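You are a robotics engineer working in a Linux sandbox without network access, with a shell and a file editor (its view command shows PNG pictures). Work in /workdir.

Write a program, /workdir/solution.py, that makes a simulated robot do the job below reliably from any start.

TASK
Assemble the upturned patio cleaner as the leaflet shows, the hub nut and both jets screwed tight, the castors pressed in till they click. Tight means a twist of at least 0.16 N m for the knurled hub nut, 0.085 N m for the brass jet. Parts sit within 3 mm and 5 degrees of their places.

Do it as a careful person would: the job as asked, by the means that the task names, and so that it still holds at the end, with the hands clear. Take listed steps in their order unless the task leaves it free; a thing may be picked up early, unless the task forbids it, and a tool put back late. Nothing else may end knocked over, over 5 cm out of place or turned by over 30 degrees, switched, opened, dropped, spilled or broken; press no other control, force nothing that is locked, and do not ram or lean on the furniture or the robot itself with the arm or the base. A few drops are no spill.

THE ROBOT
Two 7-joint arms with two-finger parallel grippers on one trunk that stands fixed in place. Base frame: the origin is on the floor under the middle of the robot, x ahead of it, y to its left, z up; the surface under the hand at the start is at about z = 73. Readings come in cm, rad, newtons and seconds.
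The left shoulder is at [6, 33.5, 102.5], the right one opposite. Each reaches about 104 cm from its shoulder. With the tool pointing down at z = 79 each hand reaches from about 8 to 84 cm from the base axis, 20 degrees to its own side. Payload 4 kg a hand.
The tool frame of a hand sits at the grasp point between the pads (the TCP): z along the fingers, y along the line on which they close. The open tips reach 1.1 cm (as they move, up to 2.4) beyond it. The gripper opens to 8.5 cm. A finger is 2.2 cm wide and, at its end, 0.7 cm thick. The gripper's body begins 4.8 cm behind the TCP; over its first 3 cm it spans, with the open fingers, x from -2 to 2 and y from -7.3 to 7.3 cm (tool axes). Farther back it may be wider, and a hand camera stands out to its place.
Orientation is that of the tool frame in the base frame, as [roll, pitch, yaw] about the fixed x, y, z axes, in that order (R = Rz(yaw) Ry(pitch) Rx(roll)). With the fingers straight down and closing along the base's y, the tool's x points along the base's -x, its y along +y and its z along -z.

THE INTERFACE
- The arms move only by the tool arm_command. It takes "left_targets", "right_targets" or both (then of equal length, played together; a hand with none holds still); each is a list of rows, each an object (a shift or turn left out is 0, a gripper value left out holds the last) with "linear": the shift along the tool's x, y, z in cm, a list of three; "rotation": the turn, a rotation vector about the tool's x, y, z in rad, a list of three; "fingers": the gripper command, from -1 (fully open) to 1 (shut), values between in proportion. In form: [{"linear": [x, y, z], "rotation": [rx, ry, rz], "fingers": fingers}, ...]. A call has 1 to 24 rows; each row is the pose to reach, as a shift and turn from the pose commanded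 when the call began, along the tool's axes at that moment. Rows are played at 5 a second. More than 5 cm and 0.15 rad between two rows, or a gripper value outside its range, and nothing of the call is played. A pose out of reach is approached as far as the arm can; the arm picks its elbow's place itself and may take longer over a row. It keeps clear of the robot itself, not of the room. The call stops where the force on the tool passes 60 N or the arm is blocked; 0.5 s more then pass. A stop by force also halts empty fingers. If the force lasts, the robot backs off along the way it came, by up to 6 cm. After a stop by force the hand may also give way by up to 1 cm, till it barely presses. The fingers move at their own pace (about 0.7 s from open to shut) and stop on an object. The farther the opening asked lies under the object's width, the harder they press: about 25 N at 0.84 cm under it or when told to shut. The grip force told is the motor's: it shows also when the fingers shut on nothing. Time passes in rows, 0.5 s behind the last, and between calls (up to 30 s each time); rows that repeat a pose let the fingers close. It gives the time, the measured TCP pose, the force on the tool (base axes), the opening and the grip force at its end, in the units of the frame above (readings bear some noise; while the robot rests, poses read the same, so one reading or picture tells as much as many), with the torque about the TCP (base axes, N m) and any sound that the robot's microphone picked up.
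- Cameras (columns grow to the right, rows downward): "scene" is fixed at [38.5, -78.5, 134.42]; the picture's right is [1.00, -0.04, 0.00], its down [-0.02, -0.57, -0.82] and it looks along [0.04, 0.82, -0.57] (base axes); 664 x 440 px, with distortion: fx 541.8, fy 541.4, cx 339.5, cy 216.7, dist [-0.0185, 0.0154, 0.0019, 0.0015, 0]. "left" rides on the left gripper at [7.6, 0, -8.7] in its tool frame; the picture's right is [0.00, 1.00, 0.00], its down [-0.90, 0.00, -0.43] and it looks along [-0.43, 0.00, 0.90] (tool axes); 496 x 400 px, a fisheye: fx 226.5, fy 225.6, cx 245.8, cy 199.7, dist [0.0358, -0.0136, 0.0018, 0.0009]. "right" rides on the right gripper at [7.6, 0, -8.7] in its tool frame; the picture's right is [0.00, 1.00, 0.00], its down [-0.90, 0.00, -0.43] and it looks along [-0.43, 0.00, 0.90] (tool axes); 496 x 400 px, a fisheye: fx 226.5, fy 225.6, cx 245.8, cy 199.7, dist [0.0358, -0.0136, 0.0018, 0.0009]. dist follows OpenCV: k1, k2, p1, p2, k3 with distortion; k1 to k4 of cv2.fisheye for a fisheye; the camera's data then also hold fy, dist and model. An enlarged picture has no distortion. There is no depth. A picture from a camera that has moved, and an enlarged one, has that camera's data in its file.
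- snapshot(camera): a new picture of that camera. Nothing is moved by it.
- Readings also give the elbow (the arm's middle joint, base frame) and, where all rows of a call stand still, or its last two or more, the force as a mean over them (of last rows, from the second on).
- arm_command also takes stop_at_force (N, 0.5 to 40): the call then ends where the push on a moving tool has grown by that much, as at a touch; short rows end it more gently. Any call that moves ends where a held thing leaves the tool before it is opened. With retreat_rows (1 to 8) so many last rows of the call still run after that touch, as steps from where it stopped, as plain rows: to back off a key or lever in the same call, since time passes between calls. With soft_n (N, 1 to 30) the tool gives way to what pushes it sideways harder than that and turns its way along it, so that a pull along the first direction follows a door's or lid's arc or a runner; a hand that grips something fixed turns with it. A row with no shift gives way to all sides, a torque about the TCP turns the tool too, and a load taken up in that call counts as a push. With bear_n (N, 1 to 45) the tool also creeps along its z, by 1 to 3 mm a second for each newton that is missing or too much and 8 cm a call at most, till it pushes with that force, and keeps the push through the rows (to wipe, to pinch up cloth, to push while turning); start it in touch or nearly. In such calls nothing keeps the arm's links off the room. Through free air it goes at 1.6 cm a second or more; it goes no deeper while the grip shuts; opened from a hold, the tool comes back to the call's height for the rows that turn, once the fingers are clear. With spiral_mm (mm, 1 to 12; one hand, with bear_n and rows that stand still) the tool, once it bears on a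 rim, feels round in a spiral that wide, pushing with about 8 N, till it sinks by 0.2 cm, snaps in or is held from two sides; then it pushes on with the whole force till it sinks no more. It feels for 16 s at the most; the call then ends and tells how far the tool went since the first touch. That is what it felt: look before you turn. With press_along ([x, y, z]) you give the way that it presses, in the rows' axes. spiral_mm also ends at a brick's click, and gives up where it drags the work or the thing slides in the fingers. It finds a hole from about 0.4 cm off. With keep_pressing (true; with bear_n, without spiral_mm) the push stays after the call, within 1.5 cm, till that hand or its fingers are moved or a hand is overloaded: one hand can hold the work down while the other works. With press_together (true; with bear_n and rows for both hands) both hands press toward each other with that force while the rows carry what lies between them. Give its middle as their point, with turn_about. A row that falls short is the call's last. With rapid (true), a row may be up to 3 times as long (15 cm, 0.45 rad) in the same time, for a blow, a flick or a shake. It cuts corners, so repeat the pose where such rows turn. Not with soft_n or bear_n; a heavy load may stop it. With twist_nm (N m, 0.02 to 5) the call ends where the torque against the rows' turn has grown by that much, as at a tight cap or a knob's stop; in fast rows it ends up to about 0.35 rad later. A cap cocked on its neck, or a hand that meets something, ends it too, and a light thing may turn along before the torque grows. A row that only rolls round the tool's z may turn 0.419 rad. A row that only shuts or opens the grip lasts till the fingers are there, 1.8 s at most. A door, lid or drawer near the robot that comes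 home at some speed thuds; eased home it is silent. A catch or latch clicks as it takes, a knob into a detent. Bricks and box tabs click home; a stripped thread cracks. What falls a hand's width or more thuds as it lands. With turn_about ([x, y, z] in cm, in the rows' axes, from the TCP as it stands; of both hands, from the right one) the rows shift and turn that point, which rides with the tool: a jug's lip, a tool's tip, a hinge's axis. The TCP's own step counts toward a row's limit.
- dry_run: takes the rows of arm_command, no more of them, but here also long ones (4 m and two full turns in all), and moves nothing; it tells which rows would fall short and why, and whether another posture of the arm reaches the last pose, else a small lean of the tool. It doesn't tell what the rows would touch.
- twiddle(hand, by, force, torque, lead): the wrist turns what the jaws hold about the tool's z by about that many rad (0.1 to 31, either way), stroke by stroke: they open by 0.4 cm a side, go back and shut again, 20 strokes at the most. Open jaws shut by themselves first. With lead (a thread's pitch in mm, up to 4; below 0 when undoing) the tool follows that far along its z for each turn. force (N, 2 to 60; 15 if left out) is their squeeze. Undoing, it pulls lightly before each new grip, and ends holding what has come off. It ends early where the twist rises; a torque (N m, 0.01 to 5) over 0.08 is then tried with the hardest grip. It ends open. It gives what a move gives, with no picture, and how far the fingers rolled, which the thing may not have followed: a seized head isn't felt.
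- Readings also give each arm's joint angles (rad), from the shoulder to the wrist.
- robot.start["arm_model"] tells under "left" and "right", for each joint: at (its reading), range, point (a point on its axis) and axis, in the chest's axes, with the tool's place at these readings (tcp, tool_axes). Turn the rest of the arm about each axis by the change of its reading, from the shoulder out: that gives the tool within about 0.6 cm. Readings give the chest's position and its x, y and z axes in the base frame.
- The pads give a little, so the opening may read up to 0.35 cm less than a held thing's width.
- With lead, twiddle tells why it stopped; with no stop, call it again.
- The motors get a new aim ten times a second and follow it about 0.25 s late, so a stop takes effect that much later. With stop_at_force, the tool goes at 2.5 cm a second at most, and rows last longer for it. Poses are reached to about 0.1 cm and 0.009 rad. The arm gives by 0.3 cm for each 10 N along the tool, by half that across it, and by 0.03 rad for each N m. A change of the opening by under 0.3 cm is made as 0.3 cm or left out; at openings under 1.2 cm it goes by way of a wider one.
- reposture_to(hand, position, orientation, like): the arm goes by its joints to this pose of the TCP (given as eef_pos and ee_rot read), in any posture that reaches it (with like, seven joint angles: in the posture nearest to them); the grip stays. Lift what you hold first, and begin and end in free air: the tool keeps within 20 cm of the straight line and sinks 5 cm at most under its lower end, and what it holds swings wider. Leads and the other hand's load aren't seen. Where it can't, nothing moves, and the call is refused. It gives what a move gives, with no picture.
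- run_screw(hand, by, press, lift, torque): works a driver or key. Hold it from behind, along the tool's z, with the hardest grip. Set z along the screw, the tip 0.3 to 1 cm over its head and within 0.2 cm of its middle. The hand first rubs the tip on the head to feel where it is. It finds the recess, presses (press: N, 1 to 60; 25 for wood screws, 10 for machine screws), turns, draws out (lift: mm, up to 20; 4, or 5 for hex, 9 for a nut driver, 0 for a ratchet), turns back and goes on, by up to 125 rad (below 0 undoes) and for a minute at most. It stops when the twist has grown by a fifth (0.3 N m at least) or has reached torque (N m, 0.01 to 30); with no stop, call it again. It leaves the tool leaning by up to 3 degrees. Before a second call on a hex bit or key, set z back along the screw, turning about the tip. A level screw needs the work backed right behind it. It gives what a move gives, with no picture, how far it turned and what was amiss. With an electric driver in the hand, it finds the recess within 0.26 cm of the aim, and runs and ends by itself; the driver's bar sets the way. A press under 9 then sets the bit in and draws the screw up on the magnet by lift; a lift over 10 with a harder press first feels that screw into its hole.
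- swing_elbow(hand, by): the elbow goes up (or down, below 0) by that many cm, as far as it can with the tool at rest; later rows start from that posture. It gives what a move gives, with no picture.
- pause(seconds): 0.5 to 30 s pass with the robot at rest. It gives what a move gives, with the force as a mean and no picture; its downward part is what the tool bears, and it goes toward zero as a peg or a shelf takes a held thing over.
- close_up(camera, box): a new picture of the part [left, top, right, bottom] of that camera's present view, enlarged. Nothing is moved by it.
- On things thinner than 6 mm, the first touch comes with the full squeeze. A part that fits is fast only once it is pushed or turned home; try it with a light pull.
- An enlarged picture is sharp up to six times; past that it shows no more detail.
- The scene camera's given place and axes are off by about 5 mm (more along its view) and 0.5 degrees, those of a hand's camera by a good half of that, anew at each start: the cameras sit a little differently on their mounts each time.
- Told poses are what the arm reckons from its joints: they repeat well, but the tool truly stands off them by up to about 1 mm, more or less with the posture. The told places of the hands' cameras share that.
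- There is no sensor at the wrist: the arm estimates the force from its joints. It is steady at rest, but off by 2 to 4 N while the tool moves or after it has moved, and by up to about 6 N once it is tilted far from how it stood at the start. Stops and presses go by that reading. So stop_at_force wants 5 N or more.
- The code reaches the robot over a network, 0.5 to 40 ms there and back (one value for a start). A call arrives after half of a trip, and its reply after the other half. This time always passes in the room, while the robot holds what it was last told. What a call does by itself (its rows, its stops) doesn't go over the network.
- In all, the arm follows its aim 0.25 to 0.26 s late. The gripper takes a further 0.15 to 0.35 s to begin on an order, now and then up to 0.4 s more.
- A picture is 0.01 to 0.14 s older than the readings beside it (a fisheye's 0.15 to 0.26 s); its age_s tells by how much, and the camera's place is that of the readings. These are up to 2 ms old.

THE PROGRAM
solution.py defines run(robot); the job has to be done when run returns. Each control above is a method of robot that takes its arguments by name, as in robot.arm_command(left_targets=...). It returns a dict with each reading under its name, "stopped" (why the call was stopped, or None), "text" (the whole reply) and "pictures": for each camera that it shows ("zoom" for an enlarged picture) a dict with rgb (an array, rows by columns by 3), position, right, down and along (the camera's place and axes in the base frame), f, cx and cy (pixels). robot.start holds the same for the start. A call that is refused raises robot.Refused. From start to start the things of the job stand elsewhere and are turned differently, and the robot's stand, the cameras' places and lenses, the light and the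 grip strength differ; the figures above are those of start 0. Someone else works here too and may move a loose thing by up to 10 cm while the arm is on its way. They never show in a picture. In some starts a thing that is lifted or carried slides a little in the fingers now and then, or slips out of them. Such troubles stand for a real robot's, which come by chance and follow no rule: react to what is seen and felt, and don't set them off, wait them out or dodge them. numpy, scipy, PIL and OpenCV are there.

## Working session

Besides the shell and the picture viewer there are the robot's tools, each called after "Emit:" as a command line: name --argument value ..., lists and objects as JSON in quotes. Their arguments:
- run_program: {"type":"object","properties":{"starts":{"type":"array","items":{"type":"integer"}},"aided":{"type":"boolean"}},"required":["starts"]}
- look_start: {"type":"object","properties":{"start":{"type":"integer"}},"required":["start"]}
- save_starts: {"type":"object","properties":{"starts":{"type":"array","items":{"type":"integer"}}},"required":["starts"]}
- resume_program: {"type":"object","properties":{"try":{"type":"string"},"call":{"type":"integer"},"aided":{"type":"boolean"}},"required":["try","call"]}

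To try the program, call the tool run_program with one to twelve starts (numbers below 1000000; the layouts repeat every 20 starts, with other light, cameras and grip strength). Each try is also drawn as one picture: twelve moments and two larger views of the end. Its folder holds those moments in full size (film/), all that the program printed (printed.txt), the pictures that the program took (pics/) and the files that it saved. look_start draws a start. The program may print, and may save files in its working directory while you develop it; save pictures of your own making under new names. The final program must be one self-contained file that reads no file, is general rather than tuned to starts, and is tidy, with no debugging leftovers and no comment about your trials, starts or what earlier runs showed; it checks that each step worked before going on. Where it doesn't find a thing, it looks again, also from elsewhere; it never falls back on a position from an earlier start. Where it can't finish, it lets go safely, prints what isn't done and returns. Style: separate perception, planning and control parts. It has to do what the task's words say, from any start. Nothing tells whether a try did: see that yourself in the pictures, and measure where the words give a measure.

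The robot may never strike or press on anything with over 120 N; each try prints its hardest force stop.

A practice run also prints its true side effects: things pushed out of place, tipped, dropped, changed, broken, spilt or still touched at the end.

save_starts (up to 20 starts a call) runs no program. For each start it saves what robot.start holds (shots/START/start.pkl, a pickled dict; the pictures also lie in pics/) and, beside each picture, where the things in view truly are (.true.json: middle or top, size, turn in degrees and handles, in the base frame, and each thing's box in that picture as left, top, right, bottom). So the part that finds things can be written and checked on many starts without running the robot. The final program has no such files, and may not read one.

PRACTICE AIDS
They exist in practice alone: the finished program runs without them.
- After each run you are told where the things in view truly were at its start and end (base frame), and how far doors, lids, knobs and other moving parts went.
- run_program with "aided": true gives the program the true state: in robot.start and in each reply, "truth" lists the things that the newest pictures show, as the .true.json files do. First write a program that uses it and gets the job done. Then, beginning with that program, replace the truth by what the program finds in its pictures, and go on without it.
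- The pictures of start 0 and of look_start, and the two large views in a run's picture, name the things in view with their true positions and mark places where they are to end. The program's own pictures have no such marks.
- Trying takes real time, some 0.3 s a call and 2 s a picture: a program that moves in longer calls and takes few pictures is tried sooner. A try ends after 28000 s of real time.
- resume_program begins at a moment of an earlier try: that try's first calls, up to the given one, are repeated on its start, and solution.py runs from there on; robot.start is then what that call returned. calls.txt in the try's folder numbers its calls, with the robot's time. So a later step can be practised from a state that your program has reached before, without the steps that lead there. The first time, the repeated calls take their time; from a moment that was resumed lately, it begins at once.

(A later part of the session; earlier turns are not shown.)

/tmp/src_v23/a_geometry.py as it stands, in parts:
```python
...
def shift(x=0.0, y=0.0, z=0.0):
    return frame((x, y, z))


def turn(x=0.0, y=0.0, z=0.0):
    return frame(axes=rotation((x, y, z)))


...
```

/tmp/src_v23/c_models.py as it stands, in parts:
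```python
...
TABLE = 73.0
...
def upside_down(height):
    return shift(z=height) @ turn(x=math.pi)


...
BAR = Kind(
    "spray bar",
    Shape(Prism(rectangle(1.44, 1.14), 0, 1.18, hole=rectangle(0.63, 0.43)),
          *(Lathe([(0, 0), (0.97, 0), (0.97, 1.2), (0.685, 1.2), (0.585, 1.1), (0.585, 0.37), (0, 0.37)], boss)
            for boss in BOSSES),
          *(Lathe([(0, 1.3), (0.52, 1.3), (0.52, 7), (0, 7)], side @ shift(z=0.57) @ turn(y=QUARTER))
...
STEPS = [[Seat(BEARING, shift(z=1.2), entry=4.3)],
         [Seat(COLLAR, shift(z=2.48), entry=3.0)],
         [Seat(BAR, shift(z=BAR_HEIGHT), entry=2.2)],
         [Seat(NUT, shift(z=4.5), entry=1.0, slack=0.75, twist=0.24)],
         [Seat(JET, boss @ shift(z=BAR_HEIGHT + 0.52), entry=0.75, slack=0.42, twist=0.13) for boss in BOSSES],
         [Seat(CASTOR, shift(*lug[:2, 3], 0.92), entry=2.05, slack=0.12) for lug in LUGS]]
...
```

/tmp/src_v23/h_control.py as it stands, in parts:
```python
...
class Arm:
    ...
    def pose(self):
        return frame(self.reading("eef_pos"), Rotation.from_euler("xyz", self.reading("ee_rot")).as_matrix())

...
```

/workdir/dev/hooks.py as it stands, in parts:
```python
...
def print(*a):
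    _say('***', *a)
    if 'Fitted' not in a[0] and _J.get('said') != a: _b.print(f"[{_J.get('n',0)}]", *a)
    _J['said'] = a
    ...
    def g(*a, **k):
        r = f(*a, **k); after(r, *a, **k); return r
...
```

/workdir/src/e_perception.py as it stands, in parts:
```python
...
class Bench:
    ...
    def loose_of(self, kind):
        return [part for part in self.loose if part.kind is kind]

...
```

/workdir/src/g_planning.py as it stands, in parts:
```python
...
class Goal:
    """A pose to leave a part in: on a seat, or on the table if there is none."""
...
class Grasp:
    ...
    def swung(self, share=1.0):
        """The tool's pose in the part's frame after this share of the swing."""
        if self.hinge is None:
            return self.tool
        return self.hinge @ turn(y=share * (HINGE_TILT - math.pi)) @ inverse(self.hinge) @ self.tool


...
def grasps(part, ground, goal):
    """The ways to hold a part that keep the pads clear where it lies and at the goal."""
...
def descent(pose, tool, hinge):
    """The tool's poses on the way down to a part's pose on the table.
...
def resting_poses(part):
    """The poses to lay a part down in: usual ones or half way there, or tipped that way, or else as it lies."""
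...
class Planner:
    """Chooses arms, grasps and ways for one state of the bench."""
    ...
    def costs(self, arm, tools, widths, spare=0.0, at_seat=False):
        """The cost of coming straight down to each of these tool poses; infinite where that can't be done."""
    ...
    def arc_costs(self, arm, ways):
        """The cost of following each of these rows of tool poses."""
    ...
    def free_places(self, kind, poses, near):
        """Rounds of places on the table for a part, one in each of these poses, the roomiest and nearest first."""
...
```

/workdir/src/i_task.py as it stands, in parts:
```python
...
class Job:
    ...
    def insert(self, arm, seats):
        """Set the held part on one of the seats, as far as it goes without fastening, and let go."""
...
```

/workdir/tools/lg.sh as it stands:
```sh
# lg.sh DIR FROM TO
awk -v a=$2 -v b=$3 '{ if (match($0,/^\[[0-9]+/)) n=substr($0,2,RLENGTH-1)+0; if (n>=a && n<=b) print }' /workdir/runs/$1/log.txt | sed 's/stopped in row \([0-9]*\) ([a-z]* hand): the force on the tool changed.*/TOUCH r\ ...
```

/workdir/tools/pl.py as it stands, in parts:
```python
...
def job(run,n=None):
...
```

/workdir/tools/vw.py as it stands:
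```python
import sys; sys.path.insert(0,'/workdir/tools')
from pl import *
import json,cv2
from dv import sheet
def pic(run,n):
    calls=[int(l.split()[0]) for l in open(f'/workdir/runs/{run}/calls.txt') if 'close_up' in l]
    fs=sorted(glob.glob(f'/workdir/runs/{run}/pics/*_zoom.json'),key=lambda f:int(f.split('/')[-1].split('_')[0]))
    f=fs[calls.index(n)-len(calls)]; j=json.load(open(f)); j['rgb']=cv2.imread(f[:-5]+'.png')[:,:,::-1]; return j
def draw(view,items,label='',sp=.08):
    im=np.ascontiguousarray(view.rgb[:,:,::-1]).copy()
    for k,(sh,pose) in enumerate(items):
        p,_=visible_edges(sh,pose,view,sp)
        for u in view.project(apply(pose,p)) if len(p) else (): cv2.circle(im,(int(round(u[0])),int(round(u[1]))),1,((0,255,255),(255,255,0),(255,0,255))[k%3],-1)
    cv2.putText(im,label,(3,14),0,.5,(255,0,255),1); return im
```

Emit:
run_program --starts '[83,85,86,89,90,91]' --aided true

```text
start 83: the program ran to its end; ended at 1024 s after 864 calls; force stops 0; side effects: pc bar on the floor; picture: runs/036_start83/film.png
truly, at the start (base frame, cm): patio cleaner deck middle [55.9, 4.6, 75.9], turned -88.0 degrees; ball bearing middle [62.7, 26.4, 73.6], turned 109.0 degrees; seal collar middle [33.3, -3.6, 73.4], turned -65.0 degrees; spray bar middle [50.2, 26.6, 73.6], turned -175.0 degrees; knurled hub nut middle [37.0, 2.2, 73.7], turned -65.0 degrees; castor middle [64.4, -18.9, 74.0], turned 71.0 degrees; castor middle [40.4, 18.2, 74.0], turned 178.0 degrees; castor middle [54.6, -19.8, 74.0], turned 85.0 degrees; castor middle [39.4, -15.7, 74.0], turned -19.0 degrees; brass jet middle [46.4, -19.3, 73.8], turned 112.0 degrees; brass jet middle [67.3, -9.9, 73.8], turned 140.0 degrees; cup seal middle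 [47.9, -29.1, 73.4], turned -90.0 degrees; cup seal middle [54.8, -28.8, 73.4], turned -90.0 degrees; brown mailer right inner wall middle [43.7, 38.7, 73.1], turned to -0.0 degrees (shut 90.0, open 0.0); grease tin middle [58.5, 37.3, 73.8], turned -75.0 degrees; cup seal middle [41.8, -28.6, 73.4], turned -90.0 degrees
truly, at the end (base frame, cm): patio cleaner deck middle [55.9, 4.6, 75.9], turned -88.0 degrees; ball bearing middle [55.9, 4.6, 74.8], turned -131.0 degrees; seal collar middle [55.9, 4.6, 75.9], turned -40.0 degrees; spray bar middle [24.4, 43.8, 0.6], turned 147.0 degrees; knurled hub nut middle [37.0, 2.2, 73.7], turned -65.0 degrees; castor middle [64.4, -18.9, 74.0], turned 71.0 degrees; castor middle [40.4, 18.2, 74.0], turned 178.0 degrees; castor middle [54.6, -19.8, 74.0], turned 85.0 degrees; castor middle [39.4, -15.7, 74.0], turned -19.0 degrees; brass jet middle [46.4, -19.3, 73.8], turned 112.0 degrees; brass jet middle [67.3, -9.9, 73.8], turned 140.0 degrees; alloy pump head middle [41.0, -52.0, 75.5], turned -90.0 degrees; brown mailer right front ear middle [36.4, 46.0, 73.1], turned to -0.0 degrees (shut 90.0, open 0.0); brown mailer front wall middle [36.3, 56.5, 73.1], turned to 0.0 degrees (shut 90.0, open 0.0); brown mailer right outer wall middle [43.7, 44.9, 73.1], turned to -0.0 degrees (shut 90.0, open 0.0); brown mailer middle [43.7, 56.5, 73.1], turned -90.0 degrees
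truly, parts that move: brown mailer right inner wall turns from 90 (shut) to 0 (open) degrees: -0 at the start, -0 to -0 on the way, -0 at the end; brown mailer right wall top turns from 90 (shut) to 0 (open) degrees: -0 at the start, -0 to -0 on the way, -0 at the end; brown mailer right outer wall turns from 90 (shut) to 0 (open) degrees: -0 at the start, -0 to -0 on the way, -0 at the end; brown mailer right front ear turns from 90 (shut) to 0 (open) degrees: -0 at the start, -0 to -0 on the way, -0 at the end; brown mailer right back ear turns from 90 (shut) to 0 (open) degrees: 0 at the start, 0 to 0 on the way, 0 at the end; brown mailer front wall turns from 90 (shut) to 0 (open) degrees: 0 at the start, 0 to 0 on the way, 0 at the end; brown mailer right lid wing turns from 90 (shut) to 0 (open) degrees: 0 at the start, 0 to 0 on the way, 0 at the end
[395] Setback: the spray bar left the fingers
[467] Setback: the spray bar isn't where it was seen
[533] Setback: no spray bar is to be seen
[665] Setback: the spray bar isn't where it was seen
[729] Setback: no spray bar is to be seen
[864] Not done: spray bar, hub nut, brass jet, brass jet, castor, castor, castor, castor

start 85: the program ran to its end; ended at 1276 s after 775 calls; force stops 0; side effects: none; picture: runs/036_start85/film.png
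truly, at the start (base frame, cm): patio cleaner deck middle [48.0, 8.5, 75.9], turned -90.0 degrees; ball bearing middle [63.3, 8.0, 73.6], turned 168.0 degrees; seal collar middle [66.8, 31.2, 73.4], turned -114.0 degrees; spray bar middle [36.7, 31.2, 73.6], turned 135.0 degrees; knurled hub nut middle [30.8, 16.1, 73.7], turned -38.0 degrees; castor middle [29.7, 1.6, 74.0], turned 16.0 degrees; castor middle [29.8, -8.9, 74.0], turned 10.0 degrees; castor middle [63.5, -8.4, 74.0], turned 111.0 degrees; castor middle [39.5, -6.1, 76.2], turned -112.0 degrees; brass jet middle [40.6, -16.0, 73.8], turned -20.0 degrees; brass jet middle [54.7, -14.8, 73.8], turned -122.0 degrees; cup seal middle [49.8, -23.8, 73.4], turned -90.0 degrees; hollow dowel middle [56.5, -24.0, 73.6], turned -90.0 degrees; cup seal middle [42.9, -24.1, 73.4], turned -90.0 degrees; seal retainer middle [49.7, -30.4, 73.5], turned -90.0 degrees; hollow dowel middle [56.5, -30.5, 73.6], turned -90.0 degrees
truly, at the end (base frame, cm): 
truly, parts that move: brown mailer right inner wall turns from 90 (shut) to 0 (open) degrees: -0 at the start, -0 to -0 on the way, -0 at the end; brown mailer right wall top turns from 90 (shut) to 0 (open) degrees: -0 at the start, -0 to -0 on the way, -0 at the end; brown mailer right outer wall turns from 90 (shut) to 0 (open) degrees: -0 at the start, -0 to -0 on the way, -0 at the end; brown mailer right front ear turns from 90 (shut) to 0 (open) degrees: -0 at the start, -0 to -0 on the way, -0 at the end; brown mailer right back ear turns from 90 (shut) to 0 (open) degrees: 0 at the start, 0 to 0 on the way, 0 at the end; brown mailer right lid wing turns from 90 (shut) to 0 (open) degrees: 0 at the start, 0 to 0 on the way, 0 at the end; brown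 mailer front wall turns from 90 (shut) to 0 (open) degrees: 0 at the start, 0 to 0 on the way, 0 at the end
[415] Setback: the spray bar lies otherwise than planned for
[775] Not done: spray bar, hub nut, brass jet, brass jet, castor, castor, castor, castor

start 86: the program ran to its end; ended at 2614 s after 1656 calls; force stops 0; side effects: none; picture: runs/036_start86/film.png
truly, at the start (base frame, cm): patio cleaner deck middle [53.0, 8.5, 75.9], turned -90.0 degrees; ball bearing middle [52.5, 24.8, 73.6], turned 62.0 degrees; seal collar middle [69.1, 18.8, 73.4], turned 170.0 degrees; spray bar middle [36.0, 16.7, 73.6], turned -90.0 degrees; knurled hub nut middle [65.5, 27.6, 73.7], turned 77.0 degrees; castor middle [35.7, -6.1, 74.0], turned 31.0 degrees; castor middle [37.1, 3.2, 74.0], turned -96.0 degrees; castor middle [68.2, -0.4, 74.0], turned 157.0 degrees; castor middle [68.4, -16.6, 74.0], turned -159.0 degrees; brass jet middle [40.7, -15.7, 73.8], turned -55.0 degrees; brass jet middle [50.4, -15.6, 73.8], turned -134.0 degrees; cup seal middle [47.9, -24.1, 73.4], turned -90.0 degrees; cup seal middle [54.8, -23.8, 73.4], turned -90.0 degrees; cup seal middle [41.8, -23.6, 73.4], turned -90.0 degrees; hollow dowel middle [61.5, -24.0, 73.6], turned -90.0 degrees; seal retainer middle [54.7, -30.4, 73.5], turned -90.0 degrees
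truly, at the end (base frame, cm): patio cleaner deck middle [53.2, 8.4, 75.9], turned -89.0 degrees; ball bearing middle [53.2, 8.4, 74.8], turned 63.0 degrees; seal collar middle [53.2, 8.3, 75.9], turned 91.0 degrees; spray bar middle [53.1, 8.3, 76.9], turned -89.0 degrees; knurled hub nut middle [53.2, 8.4, 78.3], turned 70.0 degrees; castor middle [43.4, -2.3, 76.9], turned -89.0 degrees; castor middle [63.0, 17.8, 76.9], turned -88.0 degrees; castor middle [63.2, -2.0, 76.9], turned -89.0 degrees; castor middle [43.2, 17.5, 76.9], turned -89.0 degrees; brass jet middle [53.3, 0.5, 77.9], turned 1.0 degrees; brass jet middle [53.0, 16.1, 77.9], turned -178.0 degrees; alloy pump head middle [41.0, -47.0, 75.5], turned -90.0 degrees; brown mailer right front ear middle [36.4, 51.0, 73.1], turned to -0.0 degrees (shut 90.0, open 0.0); brown mailer right outer wall middle [43.7, 49.9, 73.1], turned to -0.0 degrees (shut 90.0, open 0.0); brown mailer right wall top middle [43.7, 46.7, 73.1], turned to -0.0 degrees (shut 90.0, open 0.0); brown mailer front wall middle [36.3, 61.5, 73.1], turned to 0.0 degrees (shut 90.0, open 0.0)
truly, parts that move: brown mailer right inner wall turns from 90 (shut) to 0 (open) degrees: -0 at the start, -0 to -0 on the way, -0 at the end; brown mailer right wall top turns from 90 (shut) to 0 (open) degrees: -0 at the start, -0 to -0 on the way, -0 at the end; brown mailer right outer wall turns from 90 (shut) to 0 (open) degrees: -0 at the start, -0 to -0 on the way, -0 at the end; brown mailer right front ear turns from 90 (shut) to 0 (open) degrees: -0 at the start, -0 to -0 on the way, -0 at the end; brown mailer right back ear turns from 90 (shut) to 0 (open) degrees: 0 at the start, 0 to 0 on the way, 0 at the end; brown mailer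 front wall turns from 90 (shut) to 0 (open) degrees: 0 at the start, 0 to 0 on the way, 0 at the end; brown mailer right lid wing turns from 90 (shut) to 0 (open) degrees: 0 at the start, 0 to 0 on the way, 0 at the end
[503] Setback: the hub nut lies otherwise than planned for
[1656] The patio cleaner is assembled.

start 89: the program ran to its end; ended at 1972 s after 1358 calls; force stops 0; side effects: pc jet0 is still touched; picture: runs/036_start89/film.png
truly, at the start (base frame, cm): patio cleaner deck middle [46.4, -1.0, 75.9], turned -94.0 degrees; ball bearing middle [29.0, -15.1, 73.6], turned -141.0 degrees; seal collar middle [58.6, 22.6, 73.4], turned -157.0 degrees; spray bar middle [50.1, 14.9, 73.6], turned 7.0 degrees; knurled hub nut middle [32.1, 22.1, 73.7], turned 1.0 degrees; castor middle [43.2, -27.1, 74.0], turned 70.0 degrees; castor middle [51.8, -24.1, 74.0], turned -95.0 degrees; castor middle [65.0, -29.8, 74.0], turned 125.0 degrees; castor middle [57.5, -23.7, 74.0], turned -132.0 degrees; brass jet middle [28.3, 5.1, 73.8], turned 20.0 degrees; brass jet middle [61.2, 2.2, 73.8], turned 111.0 degrees; cup seal middle [49.8, -33.8, 73.4], turned -90.0 degrees; hollow dowel middle [56.5, -34.0, 73.6], turned -90.0 degrees; cup seal middle [42.9, -34.1, 73.4], turned -90.0 degrees; cup seal middle [36.8, -33.6, 73.4], turned -90.0 degrees; seal retainer middle [49.7, -40.4, 73.5], turned -90.0 degrees
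truly, at the end (base frame, cm): patio cleaner deck middle [46.3, -1.0, 75.9], turned -94.0 degrees; ball bearing middle [46.3, -1.0, 74.8], turned -158.0 degrees; seal collar middle [46.3, -0.9, 75.9], turned -180.0 degrees; spray bar middle [46.3, -1.0, 76.9], turned 83.0 degrees; knurled hub nut middle [46.3, -1.0, 78.3], turned 72.0 degrees; castor middle [43.2, -27.1, 74.0], turned 70.0 degrees; castor middle [51.8, -24.1, 74.0], turned -95.0 degrees; castor middle [65.0, -29.8, 74.0], turned 125.0 degrees; castor middle [57.5, -23.7, 74.0], turned -132.0 degrees; brass jet middle [12.8, 2.6, 14.8], turned -47.0 degrees; brass jet middle [45.3, -8.7, 77.7], turned -8.0 degrees; alloy pump head middle [36.0, -57.0, 75.5], turned -90.0 degrees; brown mailer front wall middle [31.3, 51.5, 73.1], turned to 0.0 degrees (shut 90.0, open 0.0); brown mailer middle [38.7, 51.5, 73.1], turned -90.0 degrees; brown mailer right front ear middle [31.4, 41.0, 73.1], turned to -0.0 degrees (shut 90.0, open 0.0); seal retainer middle [36.5, -40.2, 73.5], turned -90.0 degrees
truly, parts that move: brown mailer right inner wall turns from 90 (shut) to 0 (open) degrees: -0 at the start, -0 to -0 on the way, -0 at the end; brown mailer right wall top turns from 90 (shut) to 0 (open) degrees: -0 at the start, -0 to -0 on the way, -0 at the end; brown mailer right front ear turns from 90 (shut) to 0 (open) degrees: -0 at the start, -0 to -0 on the way, -0 at the end; brown mailer right outer wall turns from 90 (shut) to 0 (open) degrees: -0 at the start, -0 to -0 on the way, -0 at the end; brown mailer right lid wing turns from 90 (shut) to 0 (open) degrees: 0 at the start, 0 to 0 on the way, 0 at the end; brown mailer right back ear turns from 90 (shut) to 0 (open) degrees: 0 at the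 start, 0 to 0 on the way, 0 at the end; brown mailer front wall turns from 90 (shut) to 0 (open) degrees: 0 at the start, 0 to 0 on the way, 0 at the end; brown mailer left front ear turns from 90 (shut) to 0 (open) degrees: -0 at the start, -0 to -0 on the way, -0 at the end
[763] Setback: no brass jet is to be seen
[1093] Setback: the brass jet isn't where it was seen
[1157] Setback: no brass jet is to be seen
[1358] Not done: brass jet, castor, castor, castor, castor

start 90: the program ran to its end; ended at 2235 s after 1418 calls; force stops 0; side effects: none; picture: runs/036_start90/film.png
truly, at the start (base frame, cm): patio cleaner deck middle [48.0, 8.5, 75.9], turned -90.0 degrees; ball bearing middle [53.3, 29.1, 73.6], turned 139.0 degrees; seal collar middle [29.0, 11.8, 73.4], turned 55.0 degrees; spray bar middle [39.8, 32.3, 73.6], turned -24.0 degrees; knurled hub nut middle [31.8, 4.9, 73.7], turned -57.0 degrees; castor middle [63.1, 12.3, 74.0], turned 86.0 degrees; castor middle [40.8, 23.2, 74.0], turned -2.0 degrees; castor middle [31.6, 18.5, 74.0], turned 113.0 degrees; castor middle [58.2, -17.6, 74.0], turned -117.0 degrees; brass jet middle [44.3, -5.3, 73.8], turned 104.0 degrees; brass jet middle [63.3, -2.1, 73.8], turned -115.0 degrees; grease tin middle [53.5, 42.3, 73.8], turned -75.0 degrees; brown mailer right inner wall middle [38.7, 43.7, 73.1], turned to -0.0 degrees (shut 90.0, open 0.0); cup seal middle [42.9, -24.1, 73.4], turned -90.0 degrees; cup seal middle [49.8, -23.8, 73.4], turned -90.0 degrees; cup seal middle [36.8, -23.6, 73.4], turned -90.0 degrees
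truly, at the end (base frame, cm): patio cleaner deck middle [48.4, 8.9, 75.9], turned -89.0 degrees; ball bearing middle [48.4, 8.9, 74.8], turned 141.0 degrees; seal collar middle [48.4, 8.9, 75.9], turned 63.0 degrees; spray bar middle [48.4, 8.9, 76.9], turned 94.0 degrees; knurled hub nut middle [48.4, 8.9, 78.3], turned 30.0 degrees; castor middle [63.1, 12.3, 74.0], turned 86.0 degrees; castor middle [40.8, 23.2, 74.0], turned -2.0 degrees; castor middle [31.6, 18.5, 74.0], turned 113.0 degrees; castor middle [58.2, -17.6, 74.0], turned -117.0 degrees; brass jet middle [48.9, 1.1, 77.7], turned -116.0 degrees; brass jet middle [48.1, 18.6, 74.2], turned 164.0 degrees; alloy pump head middle [36.0, -47.0, 75.5], turned -90.0 degrees; brown mailer right front ear middle [31.4, 51.0, 73.1], turned to -0.0 degrees (shut 90.0, open 0.0); brown mailer right outer wall middle [38.7, 49.8, 73.1], turned to -0.0 degrees (shut 90.0, open 0.0); brown mailer right wall top middle [38.7, 46.7, 73.1], turned to -0.0 degrees (shut 90.0, open 0.0); brown mailer right inner wall middle [38.7, 43.7, 73.1], turned to -0.0 degrees (shut 90.0, open 0.0)
truly, parts that move: brown mailer right inner wall turns from 90 (shut) to 0 (open) degrees: -0 at the start, -0 to -0 on the way, -0 at the end; brown mailer right wall top turns from 90 (shut) to 0 (open) degrees: -0 at the start, -0 to -0 on the way, -0 at the end; brown mailer right outer wall turns from 90 (shut) to 0 (open) degrees: -0 at the start, -0 to -0 on the way, -0 at the end; brown mailer right front ear turns from 90 (shut) to 0 (open) degrees: -0 at the start, -0 to -0 on the way, -0 at the end; brown mailer right back ear turns from 90 (shut) to 0 (open) degrees: 0 at the start, 0 to 0 on the way, 0 at the end; brown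 mailer right lid wing turns from 90 (shut) to 0 (open) degrees: 0 at the start, 0 to 0 on the way, 0 at the end; brown mailer front wall turns from 90 (shut) to 0 (open) degrees: 0 at the start, 0 to 0 on the way, 0 at the end
[422] Setback: the spray bar lies otherwise than planned for
[801] Setback: the brass jet left the fingers
[876] Setback: the brass jet lies otherwise than planned for
[1006] Setback: the brass jet doesn't look the same twice
[1174] Setback: the brass jet is hidden from the hand's camera
[1179] Setback: the brass jet isn't where it was seen
[1239] Setback: there is no way to take the brass jet
[1418] Not done: brass jet, castor, castor, castor, castor

start 91: the program ran to its end; ended at 3020 s after 1885 calls; force stops 0; side effects: none; picture: runs/036_start91/film.png
truly, at the start (base frame, cm): patio cleaner deck middle [42.5, -7.2, 75.9], turned -89.0 degrees; ball bearing middle [40.7, 25.9, 73.6], turned 155.0 degrees; seal collar middle [41.7, 12.8, 73.4], turned 145.0 degrees; spray bar middle [34.3, 20.1, 73.6], turned -2.0 degrees; knurled hub nut middle [30.6, 9.6, 73.7], turned -115.0 degrees; castor middle [46.1, -31.7, 74.0], turned 173.0 degrees; castor middle [24.0, -1.7, 74.0], turned 167.0 degrees; castor middle [27.7, -25.8, 74.0], turned -98.0 degrees; castor middle [38.9, -31.2, 74.0], turned -163.0 degrees; brass jet middle [25.0, -7.8, 73.8], turned 73.0 degrees; brass jet middle [54.4, -22.7, 73.8], turned 3.0 degrees; hollow dowel middle [51.5, -39.0, 73.6], turned -90.0 degrees; cup seal middle [44.8, -38.8, 73.4], turned -90.0 degrees; hollow dowel middle [51.5, -45.5, 73.6], turned -90.0 degrees; seal retainer middle [44.7, -45.4, 73.5], turned -90.0 degrees; cup seal middle [37.9, -39.1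, 73.4], turned -90.0 degrees
truly, at the end (base frame, cm): patio cleaner deck middle [42.4, -7.3, 75.9], turned -87.0 degrees; ball bearing middle [42.4, -7.3, 74.8], turned 120.0 degrees; seal collar middle [42.4, -7.2, 75.9], turned 161.0 degrees; spray bar middle [42.4, -7.3, 76.9], turned 94.0 degrees; knurled hub nut middle [42.4, -7.3, 78.3], turned -124.0 degrees; castor middle [51.7, 2.6, 76.9], turned -87.0 degrees; castor middle [52.9, -17.2, 76.9], turned -86.0 degrees; castor middle [33.1, -18.3, 76.9], turned -89.0 degrees; castor middle [32.0, 1.4, 76.9], turned -87.0 degrees; brass jet middle [41.9, 0.5, 77.9], turned -115.0 degrees; brass jet middle [42.8, -15.1, 77.9], turned -146.0 degrees; alloy pump head middle [31.0, -62.0, 75.5], turned -90.0 degrees; seal retainer middle [31.5, -45.2, 73.5], turned -90.0 degrees; brown mailer middle [33.7, 46.5, 73.1], turned -90.0 degrees; seal retainer middle [38.1, -45.7, 73.5], turned -90.0 degrees; brown mailer front wall middle [26.3, 46.5, 73.1], turned to 0.0 degrees (shut 90.0, open 0.0)
truly, parts that move: brown mailer right inner wall turns from 90 (shut) to 0 (open) degrees: -0 at the start, -0 to -0 on the way, -0 at the end; brown mailer right wall top turns from 90 (shut) to 0 (open) degrees: -0 at the start, -0 to -0 on the way, -0 at the end; brown mailer right front ear turns from 90 (shut) to 0 (open) degrees: -0 at the start, -0 to -0 on the way, -0 at the end; brown mailer right outer wall turns from 90 (shut) to 0 (open) degrees: -0 at the start, -0 to -0 on the way, -0 at the end; brown mailer right back ear turns from 90 (shut) to 0 (open) degrees: 0 at the start, 0 to 0 on the way, 0 at the end; brown mailer right lid wing turns from 90 (shut) to 0 (open) degrees: 0 at the start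, 0 to 0 on the way, 0 at the end; brown mailer lid turns from 90 (shut) to 0 (open) degrees: -0 at the start, -0 to -0 on the way, -0 at the end; brown mailer tuck flap turns from 90 (shut) to 0 (open) degrees: -0 at the start, -0 to -0 on the way, -0 at the end
[712] Setback: the fingers missed the brass jet
[969] Setback: the brass jet can't be fitted as it is held
[1688] Setback: no castor is to be seen
[1885] The patio cleaner is assembled.
```

```bash
cd /workdir; sh tools/lg.sh 036_start83 290 470 170 | grep -v "seat s\|stance\|^ deck\|castor\|bear_n\|release\|brass\|^ hub" | tail -16; echo ====; sh tools/lg.sh 036_start85 300 520 190 | grep -v "seat s\|stance\|^ deck\|castor\|release\|brass\|^ hub" | head -40
```

```text
[374] survey True votes 0.34 
 spray bar 53.3,18.8,73.6 176 lean 180 s0.56
[380] CHOOSE spray bar [53.32 18.77 73.59] right cost 2.85 w1.94 grasp 0.47 spare 1.4 pick tilt 35u camyaw -4 place tilt 0d camyaw -90 [52. 28. 73.] STOPOVER
[384] part spray bar s0.59 lean 180 [53.2 18.82 73.58] [-0.13 0.05 -0.01 0. 0. -0. ]
[388] part spray bar s0.55 lean 180 [53.21 18.87 73.57] [ 0.01 0.05 -0.01 0. -0. 0. ]
[392] TRUE spray bar [50.8 18.1 92.9] 167.0 tilt 134
[395] TRUE spray bar [24.8 43.7 9.4] 148.0 tilt 141
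[395] reposture_to {} [35.59, 37.52, 92.38] F [0.3, -2.5, 1.4] gap 0.0 stopped (right hand): the held thing left the tool; the commanded pose is now the measured one
[395] *** Setback: the spray bar left the fingers
[396] TRUE spray bar [24.4 43.8 0.6] 147.0 tilt 180
[396] reposture_to {} [37.55, 6.33, 98.26] F [0.1, 0.2, -0.8] gap 0.0 heard: thud
[456] survey True votes 0.33 
 spray bar 53.6,-4.0,74.0 4 lean 0 s0.47
[462] CHOOSE spray bar [53.59 -3.97 73.98] left cost -7.82 w0.00 grasp 0.34 spare 0.0 pick tilt 0d camyaw -22 place tilt 0d camyaw -22 [52.36 -1.02 73.38] SLIDE press [0.
[467] part spray bar s0.47 lean 0 [53.59 -3.97 73.98] [0. 0. 0. 0. 0. 0.]
[467] *** Setback: the spray bar isn't where it was seen
====
[300] TRUE seal collar [48. 8.5 75.9] -160.0 tilt 0
[304] *** Fitted: blue collar
[304] CHOOSE spray bar [36.86 31.28 73.6 ] left cost 1.90 w2.28 grasp 1.54 spare 1.4 pick tilt 14d camyaw -44 place tilt 14d camyaw -90 [48.01 8.5 76.25] seat
[309] part spray bar s0.77 lean 1 [36.68 31.16 73.59] [-0.18 -0.13 -0.02 -0.01 -0. -0.01]
[313] part spray bar s0.68 lean 1 [36.71 31.15 73.56] [ 0.04 -0.01 -0.02 0. -0. -0. ]
[318] DROP spray bar seat [47.6 8.74 83.33]
[319] TRUE spray bar [44.7 4.9 74.6] 144.0 tilt 90
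[320] *** Setback: drop
[381] survey True votes 0.56 
 spray bar 44.9,4.8,74.5 -36 lean 90 s0.77 
[387] CHOOSE spray bar [44.86 4.84 74.46] right cost 4.64 w1.18 grasp 1.85 spare 0.7 pick tilt 0u camyaw -36 place tilt 40u camyaw 144 [44.73 29.63 73.88] STOPOVER
[392] part spray bar s0.75 lean 90 [44.76 4.78 74.45] [-0.1 -0.06 -0.01 -0. -0.01 -0.01]
[396] part spray bar s0.69 lean 90 [44.73 4.8 74.46] [-0.02 0.02 0. 0. 0. -0. ]
[407] TRUE spray bar [44.8 29.8 74.2] -36.0 tilt 146
[408] TRUE spray bar [45. 29.9 73.6] -35.0 tilt 180
[408] CHOOSE spray bar [45. 30. 73.6] left cost 1.57 w2.28 grasp 1.14 spare 1.4 pick tilt 0d camyaw -36 place tilt 0d camyaw -85 [48.06 8.45 76.26] seat
[415] part spray bar s0.71 lean 180 [45. 29.87 73.59] [-0. -0.13 -0.01 2.56 -1.82 0.01]
[415] *** Setback: the spray bar lies otherwise than planned for
[415] CHOOSE spray bar [45. 29.87 73.59] left cost 13.49 w2.28 grasp 1.37 spare 1.4 pick tilt 14d camyaw -35 place tilt 14d camyaw -35 [45. 30. 74.25] STOPOVER
[418] part spray bar s0.72 lean 180 [45. 29.85 73.58] [ 0. -0.02 -0.01 -0. -0. 0. ]
[422] part spray bar s0.68 lean 180 [44.97 29.88 73.56] [-0.03 0.03 -0.02 0. 0. 0. ]
[431] CHOOSE spray bar [45. 30. 73.65] left cost 12.38 w2.28 grasp 1.32 spare 1.4 pick tilt 14d camyaw -35 place tilt 14d camyaw -35 [45. 30. 74.25] STOPOVER
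[435] part spray bar s0.71 lean 179 [45.08 29.93 73.63] [ 0.08 -0.07 -0.02 -0. -0. -0.01]
[439] part spray bar s0.67 lean 179 [45.09 29.96 73.6 ] [ 0. 0.04 -0.03 0. -0. -0. ]
[448] CHOOSE spray bar [45. 30. 73.65] left cost 12.39 w2.28 grasp 1.32 spare 1.4 pick tilt 14d camyaw -35 place tilt 14d camyaw -35 [45. 30. 74.25] STOPOVER
[452] part spray bar s0.72 lean 179 [45.07 29.99 73.62] [ 0.07 -0.01 -0.02 -0. -0. -0.01]
[456] part spray bar s0.64 lean 179 [45.06 30. 73.6 ] [-0.01 0.01 -0.03 -0. 0. -0. ]
[465] CHOOSE spray bar [45. 30. 73.65] left cost 12.38 w2.28 grasp 1.32 spare 1.4 pick tilt 14d camyaw -35 place tilt 14d camyaw -35 [45. 30. 74.25] STOPOVER
[469] part spray bar s0.71 lean 179 [45.02 30.05 73.63] [ 0.02 0.05 -0.02 -0. -0. 0. ]
[473] part spray bar s0.70 lean 180 [44.91 30.11 73.47] [-0.1 0.06 -0.16 0. 0.01 -0. ]
[482] CHOOSE spray bar [45. 30. 73.65] left cost 12.38 w2.28 grasp 1.32 spare 1.4 pick tilt 14d camyaw -35 place tilt 14d camyaw -35 [45. 30. 74.25] STOPOVER
[486] part spray bar s0.71 lean 179 [45.07 29.9 73.63] [ 0.07 -0.1 -0.02 -0. -0. -0. ]
[490] part spray bar s0.72 lean 180 [44.98 29.97 73.46] [-0.09 0.08 -0.17 0.01 0.01 -0. ]
[499] CHOOSE spray bar [45. 30. 73.65] left cost 12.38 w2.28 grasp 1.32 spare 1.4 pick tilt 14d camyaw -35 place tilt 14d camyaw -35 [45. 30. 74.25] STOPOVER
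[503] part spray bar s0.71 lean 179 [45.07 29.84 73.63] [ 0.07 -0.16 -0.02 -0. -0. -0. ]
[507] part spray bar s0.72 lean 180 [44.99 29.94 73.45] [-0.08 0.11 -0.18 0.01 0.01 -0. ]
[516] CHOOSE spray bar [45. 30. 73.65] left cost 12.38 w2.28 grasp 1.32 spare 1.4 pick tilt 14d camyaw -35 place tilt 14d camyaw -35 [45. 30. 74.25] STOPOVER
[520] part spray bar s0.74 lean 179 [45.1 29.86 73.62] [ 0.1 -0.14 -0.02 -0. -0. 0. ]
```

```bash
cd /workdir && cat > /tmp/t7.py <<'E'
import sys; sys.path.insert(0,'/workdir/tools')
from pl import *
J=job('036_start85',381); b=J.bench; seats=STEPS[2]; t=b.loose_of(BAR)[0]
t.pose=shift(45,30,TABLE)@turn(z=math.radians(-35))@upside_down(1.2)
P=Planner(b,t,seats)
poses=next(resting_poses(t))
opts=grasps(t,TABLE,Goal(poses[0])); print(len(opts))
for arm in J.arms:
    print(arm.side,'pick',P.costs(arm,[t.pose@o.tool for o in opts],[o.width for o in opts],1.4))
for places in P.free_places(BAR,poses,t.middle):
    goals=[Goal(p) for p in places]
    print(len(places),[tuple(p[:2,3].astype(int).tolist()) for p in places][:12:3])
    for arm in J.arms:
        for o in opts:
            tool=o.swung()
            a=P.costs(arm,[g.pose@tool for g in goals],o.width,1.0); c=P.arc_costs(arm,np.array([descent(g.pose,tool,o.hinge) for g in goals]))
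            print('  ',arm.side,np.isfinite(a).sum(),np.isfinite(c).sum(),np.isfinite(a+c).sum(),end='')
    print()
E
python3 /tmp/t7.py
```

```text
4
left pick [inf inf inf inf]
right pick [inf inf inf inf]
12 [(45, 30), (62, 32), (45, 30), (62, 32)]
   left 11 2 2   left 11 2 2   left 11 2 2   left 11 2 2   right 2 3 2   right 2 3 2   right 2 3 2   right 2 2 2
12 [(55, 30), (47, 32), (55, 30), (47, 32)]
   left 12 1 1   left 12 3 3   left 12 1 1   left 12 3 3   right 3 3 3   right 3 3 3   right 3 3 3   right 3 3 3
12 [(64, 35), (64, 22), (64, 35), (64, 22)]
   left 7 5 4   left 7 4 3   left 7 5 4   left 7 4 3   right 3 4 3   right 3 4 3   right 3 4 3   right 3 4 3
12 [(37, 24), (31, 30), (37, 24), (31, 30)]
   left 2 2 0   left 2 2 0   left 2 2 0   left 2 2 0   right 6 5 5   right 7 4 4   right 6 5 5   right 7 4 4
12 [(37, 36), (64, 12), (37, 36), (64, 12)]
   left 6 2 2   left 6 1 1   left 6 2 2   left 6 2 2   right 3 3 1   right 3 3 1   right 2 3 1   right 2 3 1
```

```bash
cd /workdir && sh tools/lg.sh 036_start90 780 1260 200 | grep -v "seat s\|stance\|^ deck\|castor\|release\|^ hub\|bearing\|collar\|hub nut" | head -70
```

```text
[785] {'sf': 6.0} [44.33, -15.7, 75.49] F [-0.1, 0.5, 0.9] gap 2.03 TOUCH r9
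[787] TRUE brass jet [ 44. -16.1 73.8] 59.0 tilt 90
[788] CHOOSE brass jet [ 44. -16. 73.8] right cost 1.82 w1.85 grasp 1.15 spare 1.4 pick tilt 35d camyaw -30 place tilt 55u camyaw 94 [47.91 16.61 76.78] seat
[793] part brass jet s0.86 lean 90 [ 43.99 -16.2 73.8 ] [-0.01 -0.2 -0. -0. -0. -0.02]
[797] part brass jet s0.88 lean 90 [ 44.02 -16.23 73.79] [ 0.03 -0.03 -0. -0. -0. 0. ]
[801] TRUE brass jet [ 51.4 -24.4 74. ] 157.0 tilt 64
[801] {} [45.1, -16.86, 85.21] F [0.9, -1.2, -1.8] gap 0.0 stopped in row 6 (right hand): the held thing left the tool; the commanded pose is now the measured one
[801] *** Setback: the brass jet left the fingers
[802] TRUE brass jet [ 50.9 -24.4 73.9] 81.0 tilt 90
[862] survey True votes 0.68 
 brass jet 53.2,2.4,73.9 -105 lean 91 s0.61 
 brass jet 51.1,-24.6,74.5 -94 lean 87 s0.52
[871] CHOOSE brass jet [ 51.08 -24.59 74.54] left cost 2.47 w1.60 grasp 1.38 spare 1.4 pick tilt 55u camyaw -16 place tilt 32d camyaw -86 [47.78 16.66 76.81] seat
[876] part brass jet s0.76 lean 91 [ 50.97 -24.42 73.92] [-0.11 0.18 -0.62 0.08 -0.07 -0.07]
[876] *** Setback: the brass jet lies otherwise than planned for
[876] CHOOSE brass jet [ 50.97 -24.42 73.92] right cost 3.58 w1.97 grasp 1.25 spare 1.4 pick tilt 17d camyaw 81 place tilt 1u camyaw 90 [ 51.98 -22. 73.8 ] STOPOVER
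[884] part brass jet s0.79 lean 91 [ 50.89 -24.26 73.92] [-0.08 0.16 -0. 0. -0. 0. ]
[888] part brass jet s0.83 lean 91 [ 50.91 -24.3 73.91] [ 0.02 -0.04 -0.01 0. 0. 0.01]
[896] TRUE brass jet [ 51.1 -22.1 73.8] 90.0 tilt 90
[897] CHOOSE brass jet [ 51. -22. 73.8] left cost 2.37 w1.85 grasp 1.15 spare 1.4 pick tilt 35d camyaw 180 place tilt 55u camyaw -86 [48.88 1.1 76.81] seat
[905] part brass jet s0.86 lean 90 [ 51.06 -22.11 73.8 ] [ 0.06 -0.11 -0. -0. 0. 0.01]
[909] part brass jet s0.76 lean 90 [ 51. -22.12 73.79] [-0.06 -0.01 -0.01 0. 0. -0. ]
[920] held s0.90 [-0.05 0.01 -0.01 0. 0.03 0. ] gap [1.84]
[925] held s0.89 [-0.01 -0.04 -0.02 0. -0. 0. ] gap [1.84]
[930] TRUE brass jet [48.8 1.1 78.1] -116.0 tilt 2
[945] twiddle {'by': 7.0} [48.96, 1.08, 80.42] F [0.8, 0.7, -1.2] gap 2.53 fingers rolled: 6.999 | strokes: 4
[948] twiddle {'by': 7.0} [48.84, 1.07, 80.47] F [-0.3, 0.0, 0.0] gap 2.53 fingers rolled: 6.999 | strokes: 3
[951] TRUE brass jet [48.5 1.1 77.7] -118.0 tilt 2
[951] twiddle {'by': 7.0} [48.49, 1.05, 80.25] F [-1.6, -0.4, -0.6] gap 2.53 fingers rolled: 4.52 | strokes: 4 | stopped: TIGHT
[952] twiddle {'by': 1.0} [48.39, 0.96, 80.27] F [-0.1, -0.2, -1.0] gap 2.53 fingers rolled: 0.035 | strokes: 2 | stopped: TIGHT
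[957] *** Fitted: brass jet
[957] CHOOSE brass jet [53.19 2.4 73.93] left cost -0.51 w0.00 grasp 0.12 spare 0.0 pick tilt 0d camyaw -45 place tilt 0d camyaw -45 [54.13 5.34 73.95] SLIDE press [0. 0. 0.] [0. 3.2 0. ]
[962] part brass jet s0.77 lean 91 [53.11 2.43 73.93] [-0.08 0.03 0.01 0. 0. 0.01]
[966] TRUE brass jet [53.4 3.4 74.3] -91.0 tilt 89
[966] {'bear_n': 8.0} [53.78, 4.51, 77.35] F [0.7, 1.8, 7.4] gap 0.0 
[967] TRUE brass jet [52.8 3.1 74.2] -88.0 tilt 90
[970] part brass jet s0.75 lean 91 [52.79 3.2 73.94] [-0.32 -0.13 0.01 0. 0. 0.29]
[970] CHOOSE brass jet [52.79 3.2 73.94] left cost -0.69 w0.00 grasp 0.10 spare 0.0 pick tilt 0d camyaw -45 place tilt 0d camyaw -45 [54.99 6.18 73.96] SLIDE press [0. 0. 0.] [1.22 2.96 0. ]
[974] part brass jet s0.79 lean 91 [52.78 3.17 73.95] [-0.01 -0.02 0. 0. 0. -0. ]
[978] TRUE brass jet [52.3 3.6 74.2] 83.0 tilt 90
[978] {'bear_n': 8.0} [54.3, 5.77, 75.78] F [-2.4, -3.0, 8.1] gap 0.0 
[982] part brass jet s0.70 lean 90 [52.28 3.59 74.15] [-1.12 -1.07 0.2 0. 0.02 -0.16]
[982] CHOOSE brass jet [52.28 3.59 74.15] left cost 5.97 w1.85 grasp 1.72 spare 0.7 pick tilt 14u camyaw -7 place tilt 14u camyaw -30 [ 49.84 -16.49 73.8 ] STOPOVER
[986] part brass jet s0.72 lean 90 [52.31 3.55 74.15] [ 0.03 -0.03 -0. -0. -0. 0.01]
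[990] part brass jet s0.76 lean 90 [52.32 3.64 74.15] [ 0.02 0.09 0. 0. 0. -0.01]
[994] part brass jet s0.70 lean 90 [52.31 3.57 74.15] [-0.01 -0.07 -0. -0. -0. 0.01]
[998] part brass jet s0.77 lean 90 [52.3 3.64 74.15] [-0.01 0.07 0.01 -0. 0.01 -0.02]
[1002] part brass jet s0.69 lean 90 [52.32 3.56 74.15] [ 0.02 -0.08 -0. -0. -0. 0.02]
[1006] part brass jet s0.77 lean 90 [52.31 3.64 74.15] [-0.01 0.08 0. 0. 0. -0.01]
[1006] *** Setback: the brass jet doesn't look the same twice
[1067] survey True votes 0.68 
 brass jet 52.3,3.5,74.0 -98 lean 90 s0.59
[1067] CHOOSE brass jet [52.3 3.54 74.04] right cost 6.29 w1.95 grasp 1.45 spare 0.7 pick tilt 17d camyaw 82 place tilt 17d camyaw -120 [ 48.16 -15.51 73.8 ] STOPOVER
[1072] part brass jet s0.77 lean 90 [52.24 3.59 74.04] [-0.06 0.05 0. 0. -0. 0.01]
[1074] TRUE brass jet [48.9 1.1 77.7] -116.0 tilt 2
[1076] part brass jet s0.75 lean 90 [52.24 3.57 74.05] [ 0. -0.02 0. -0. -0. 0.02]
[1085] TRUE brass jet [ 49.1 -15.8 73.8] -121.0 tilt 90
[1086] CHOOSE brass jet [ 49. -16. 73.8] right cost 1.92 w1.85 grasp 1.15 spare 1.4 pick tilt 35d camyaw -30 place tilt 55u camyaw 89 [48.39 16.71 76.71] seat
[1092] part brass jet s0.87 lean 90 [ 49.12 -15.98 73.8 ] [ 0.12 0.02 -0. -0. -0. -0.01]
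[1096] part brass jet s0.89 lean 90 [ 49.15 -15.99 73.79] [ 0.03 -0.01 -0.01 -0. -0. -0. ]
[1101] DROP brass jet seat [47.78 17.93 83.38]
[1102] TRUE brass jet [48.1 18.6 74.2] 164.0 tilt 90
[1103] *** Setback: drop
[1164] survey True votes 0.68 
 brass jet 47.7,0.2,74.2 -15 lean 180 s0.53
[1169] CHOOSE brass jet [47.65 0.24 74.18] left cost 0.69 w8.50 grasp 1.45 spare 0.0 pick tilt 26u camyaw 22 place tilt 26u camyaw 22 [48.06 -0.73 75.16] SLIDE push [ 0.46 -1.11 0. ] [ 0.4 -0.97 0. ]
[1174] part brass jet s0.53 lean 180 [47.65 0.24 74.18] [0. 0. 0. 0. 0. 0.]
[1174] *** Setback: the brass jet is hidden from the hand's camera
[1174] CHOOSE brass jet [47.65 0.24 74.18] left cost 0.58 w8.50 grasp 1.60 spare 0.0 pick tilt 34u camyaw -158 place tilt 34u camyaw -158 [48.06 -0.73 75.16] SLIDE push [ 0.46 -1.11 0. ] [ 0.4 -0.97 0
[1179] part brass jet s0.53 lean 180 [47.65 0.24 74.18] [0. 0. 0. 0. 0. 0.]
```

```bash
cd /workdir && cat /tmp/t4.py | head -30; sh tools/lg.sh 036_start90 1179 1420 200 | grep -v "seat s\|stance\|^ deck\|castor\|release\|^ hub\|bearing\|collar\|hub nut" | head -20; python3 /tmp/t4.py 036_start90 1164 JET "(48.1,18.6,74.2)"
```

```text
import sys; sys.path.insert(0,'/workdir/tools')
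from sv import *
from vw import draw
run=sys.argv[1]; n=int(sys.argv[2]); kind=getattr(M,sys.argv[3]); at=np.array(eval(sys.argv[4]),float)
J=job(run,n); wide,close=survey_views(run,n,J); b=J.bench
screens=[t.screen for t in b.things if t not in b.loose]
ims=[]
for v in best_views(close,at,4):
    G=sightings(kind,kind.rests,[v],[at],1.0)
    s=settle(kind,G[0].pose if G else shift(*at)@kind.rests[0],[v],screens)
    print(len(G),G and round(G[0].score,2),round(s.score,2),s.middle,np.array(appraise(kind.shape,s.pose,[v],screens,.07)),tint_shares(kind,s.pose,[v],np.zeros((1,3)),screens))
    u=v.project(s.middle).astype(int); im=draw(v,[(kind.shape,s.pose)]); m=np.dstack([v.tints[kind.tint]*255]*3)
    c=lambda x:cv2.resize(np.pad(x,((60,60),(60,60),(0,0)))[u[1]:u[1]+120,u[0]:u[0]+120],(300,300))
    ims.append(np.vstack([c(v.rgb[:,:,::-1]),c(m)]))
cv2.imwrite('/tmp/m.png',np.hstack(ims))
[1179] part brass jet s0.53 lean 180 [47.65 0.24 74.18] [0. 0. 0. 0. 0. 0.]
[1179] *** Setback: the brass jet isn't where it was seen
[1239] survey True votes 0.68 
 brass jet 48.0,18.6,74.0 164 lean 90 s0.59
[1239] *** Setback: there is no way to take the brass jet
[1298] survey True votes 0.68 
 brass jet 48.1,18.6,74.0 166 lean 90 s0.60
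[1298] *** Setback: there is no way to take the brass jet
[1357] survey True votes 0.68 
 brass jet 48.1,18.9,74.0 -16 lean 90 s0.52
[1357] *** Setback: there is no way to take the brass jet
[1416] survey True votes 0.68 
 brass jet 48.0,18.6,74.0 164 lean 90 s0.59
[1416] *** Setback: there is no way to take the brass jet
7 0.36 0.23 [48.45 18.65 75.  ] [ 0.23 -1.14] [0.5]
9 0.53 0.47 [48.38 18.57 75.  ] [0.46 1.31] [0.67]
14 0.54 0.26 [47.78 19.02 75.  ] [0.52 1.41] [0.25]
5 0.63 0.01 [47.43 18.75 75.  ] [-0.   -1.31] [0.46]
```

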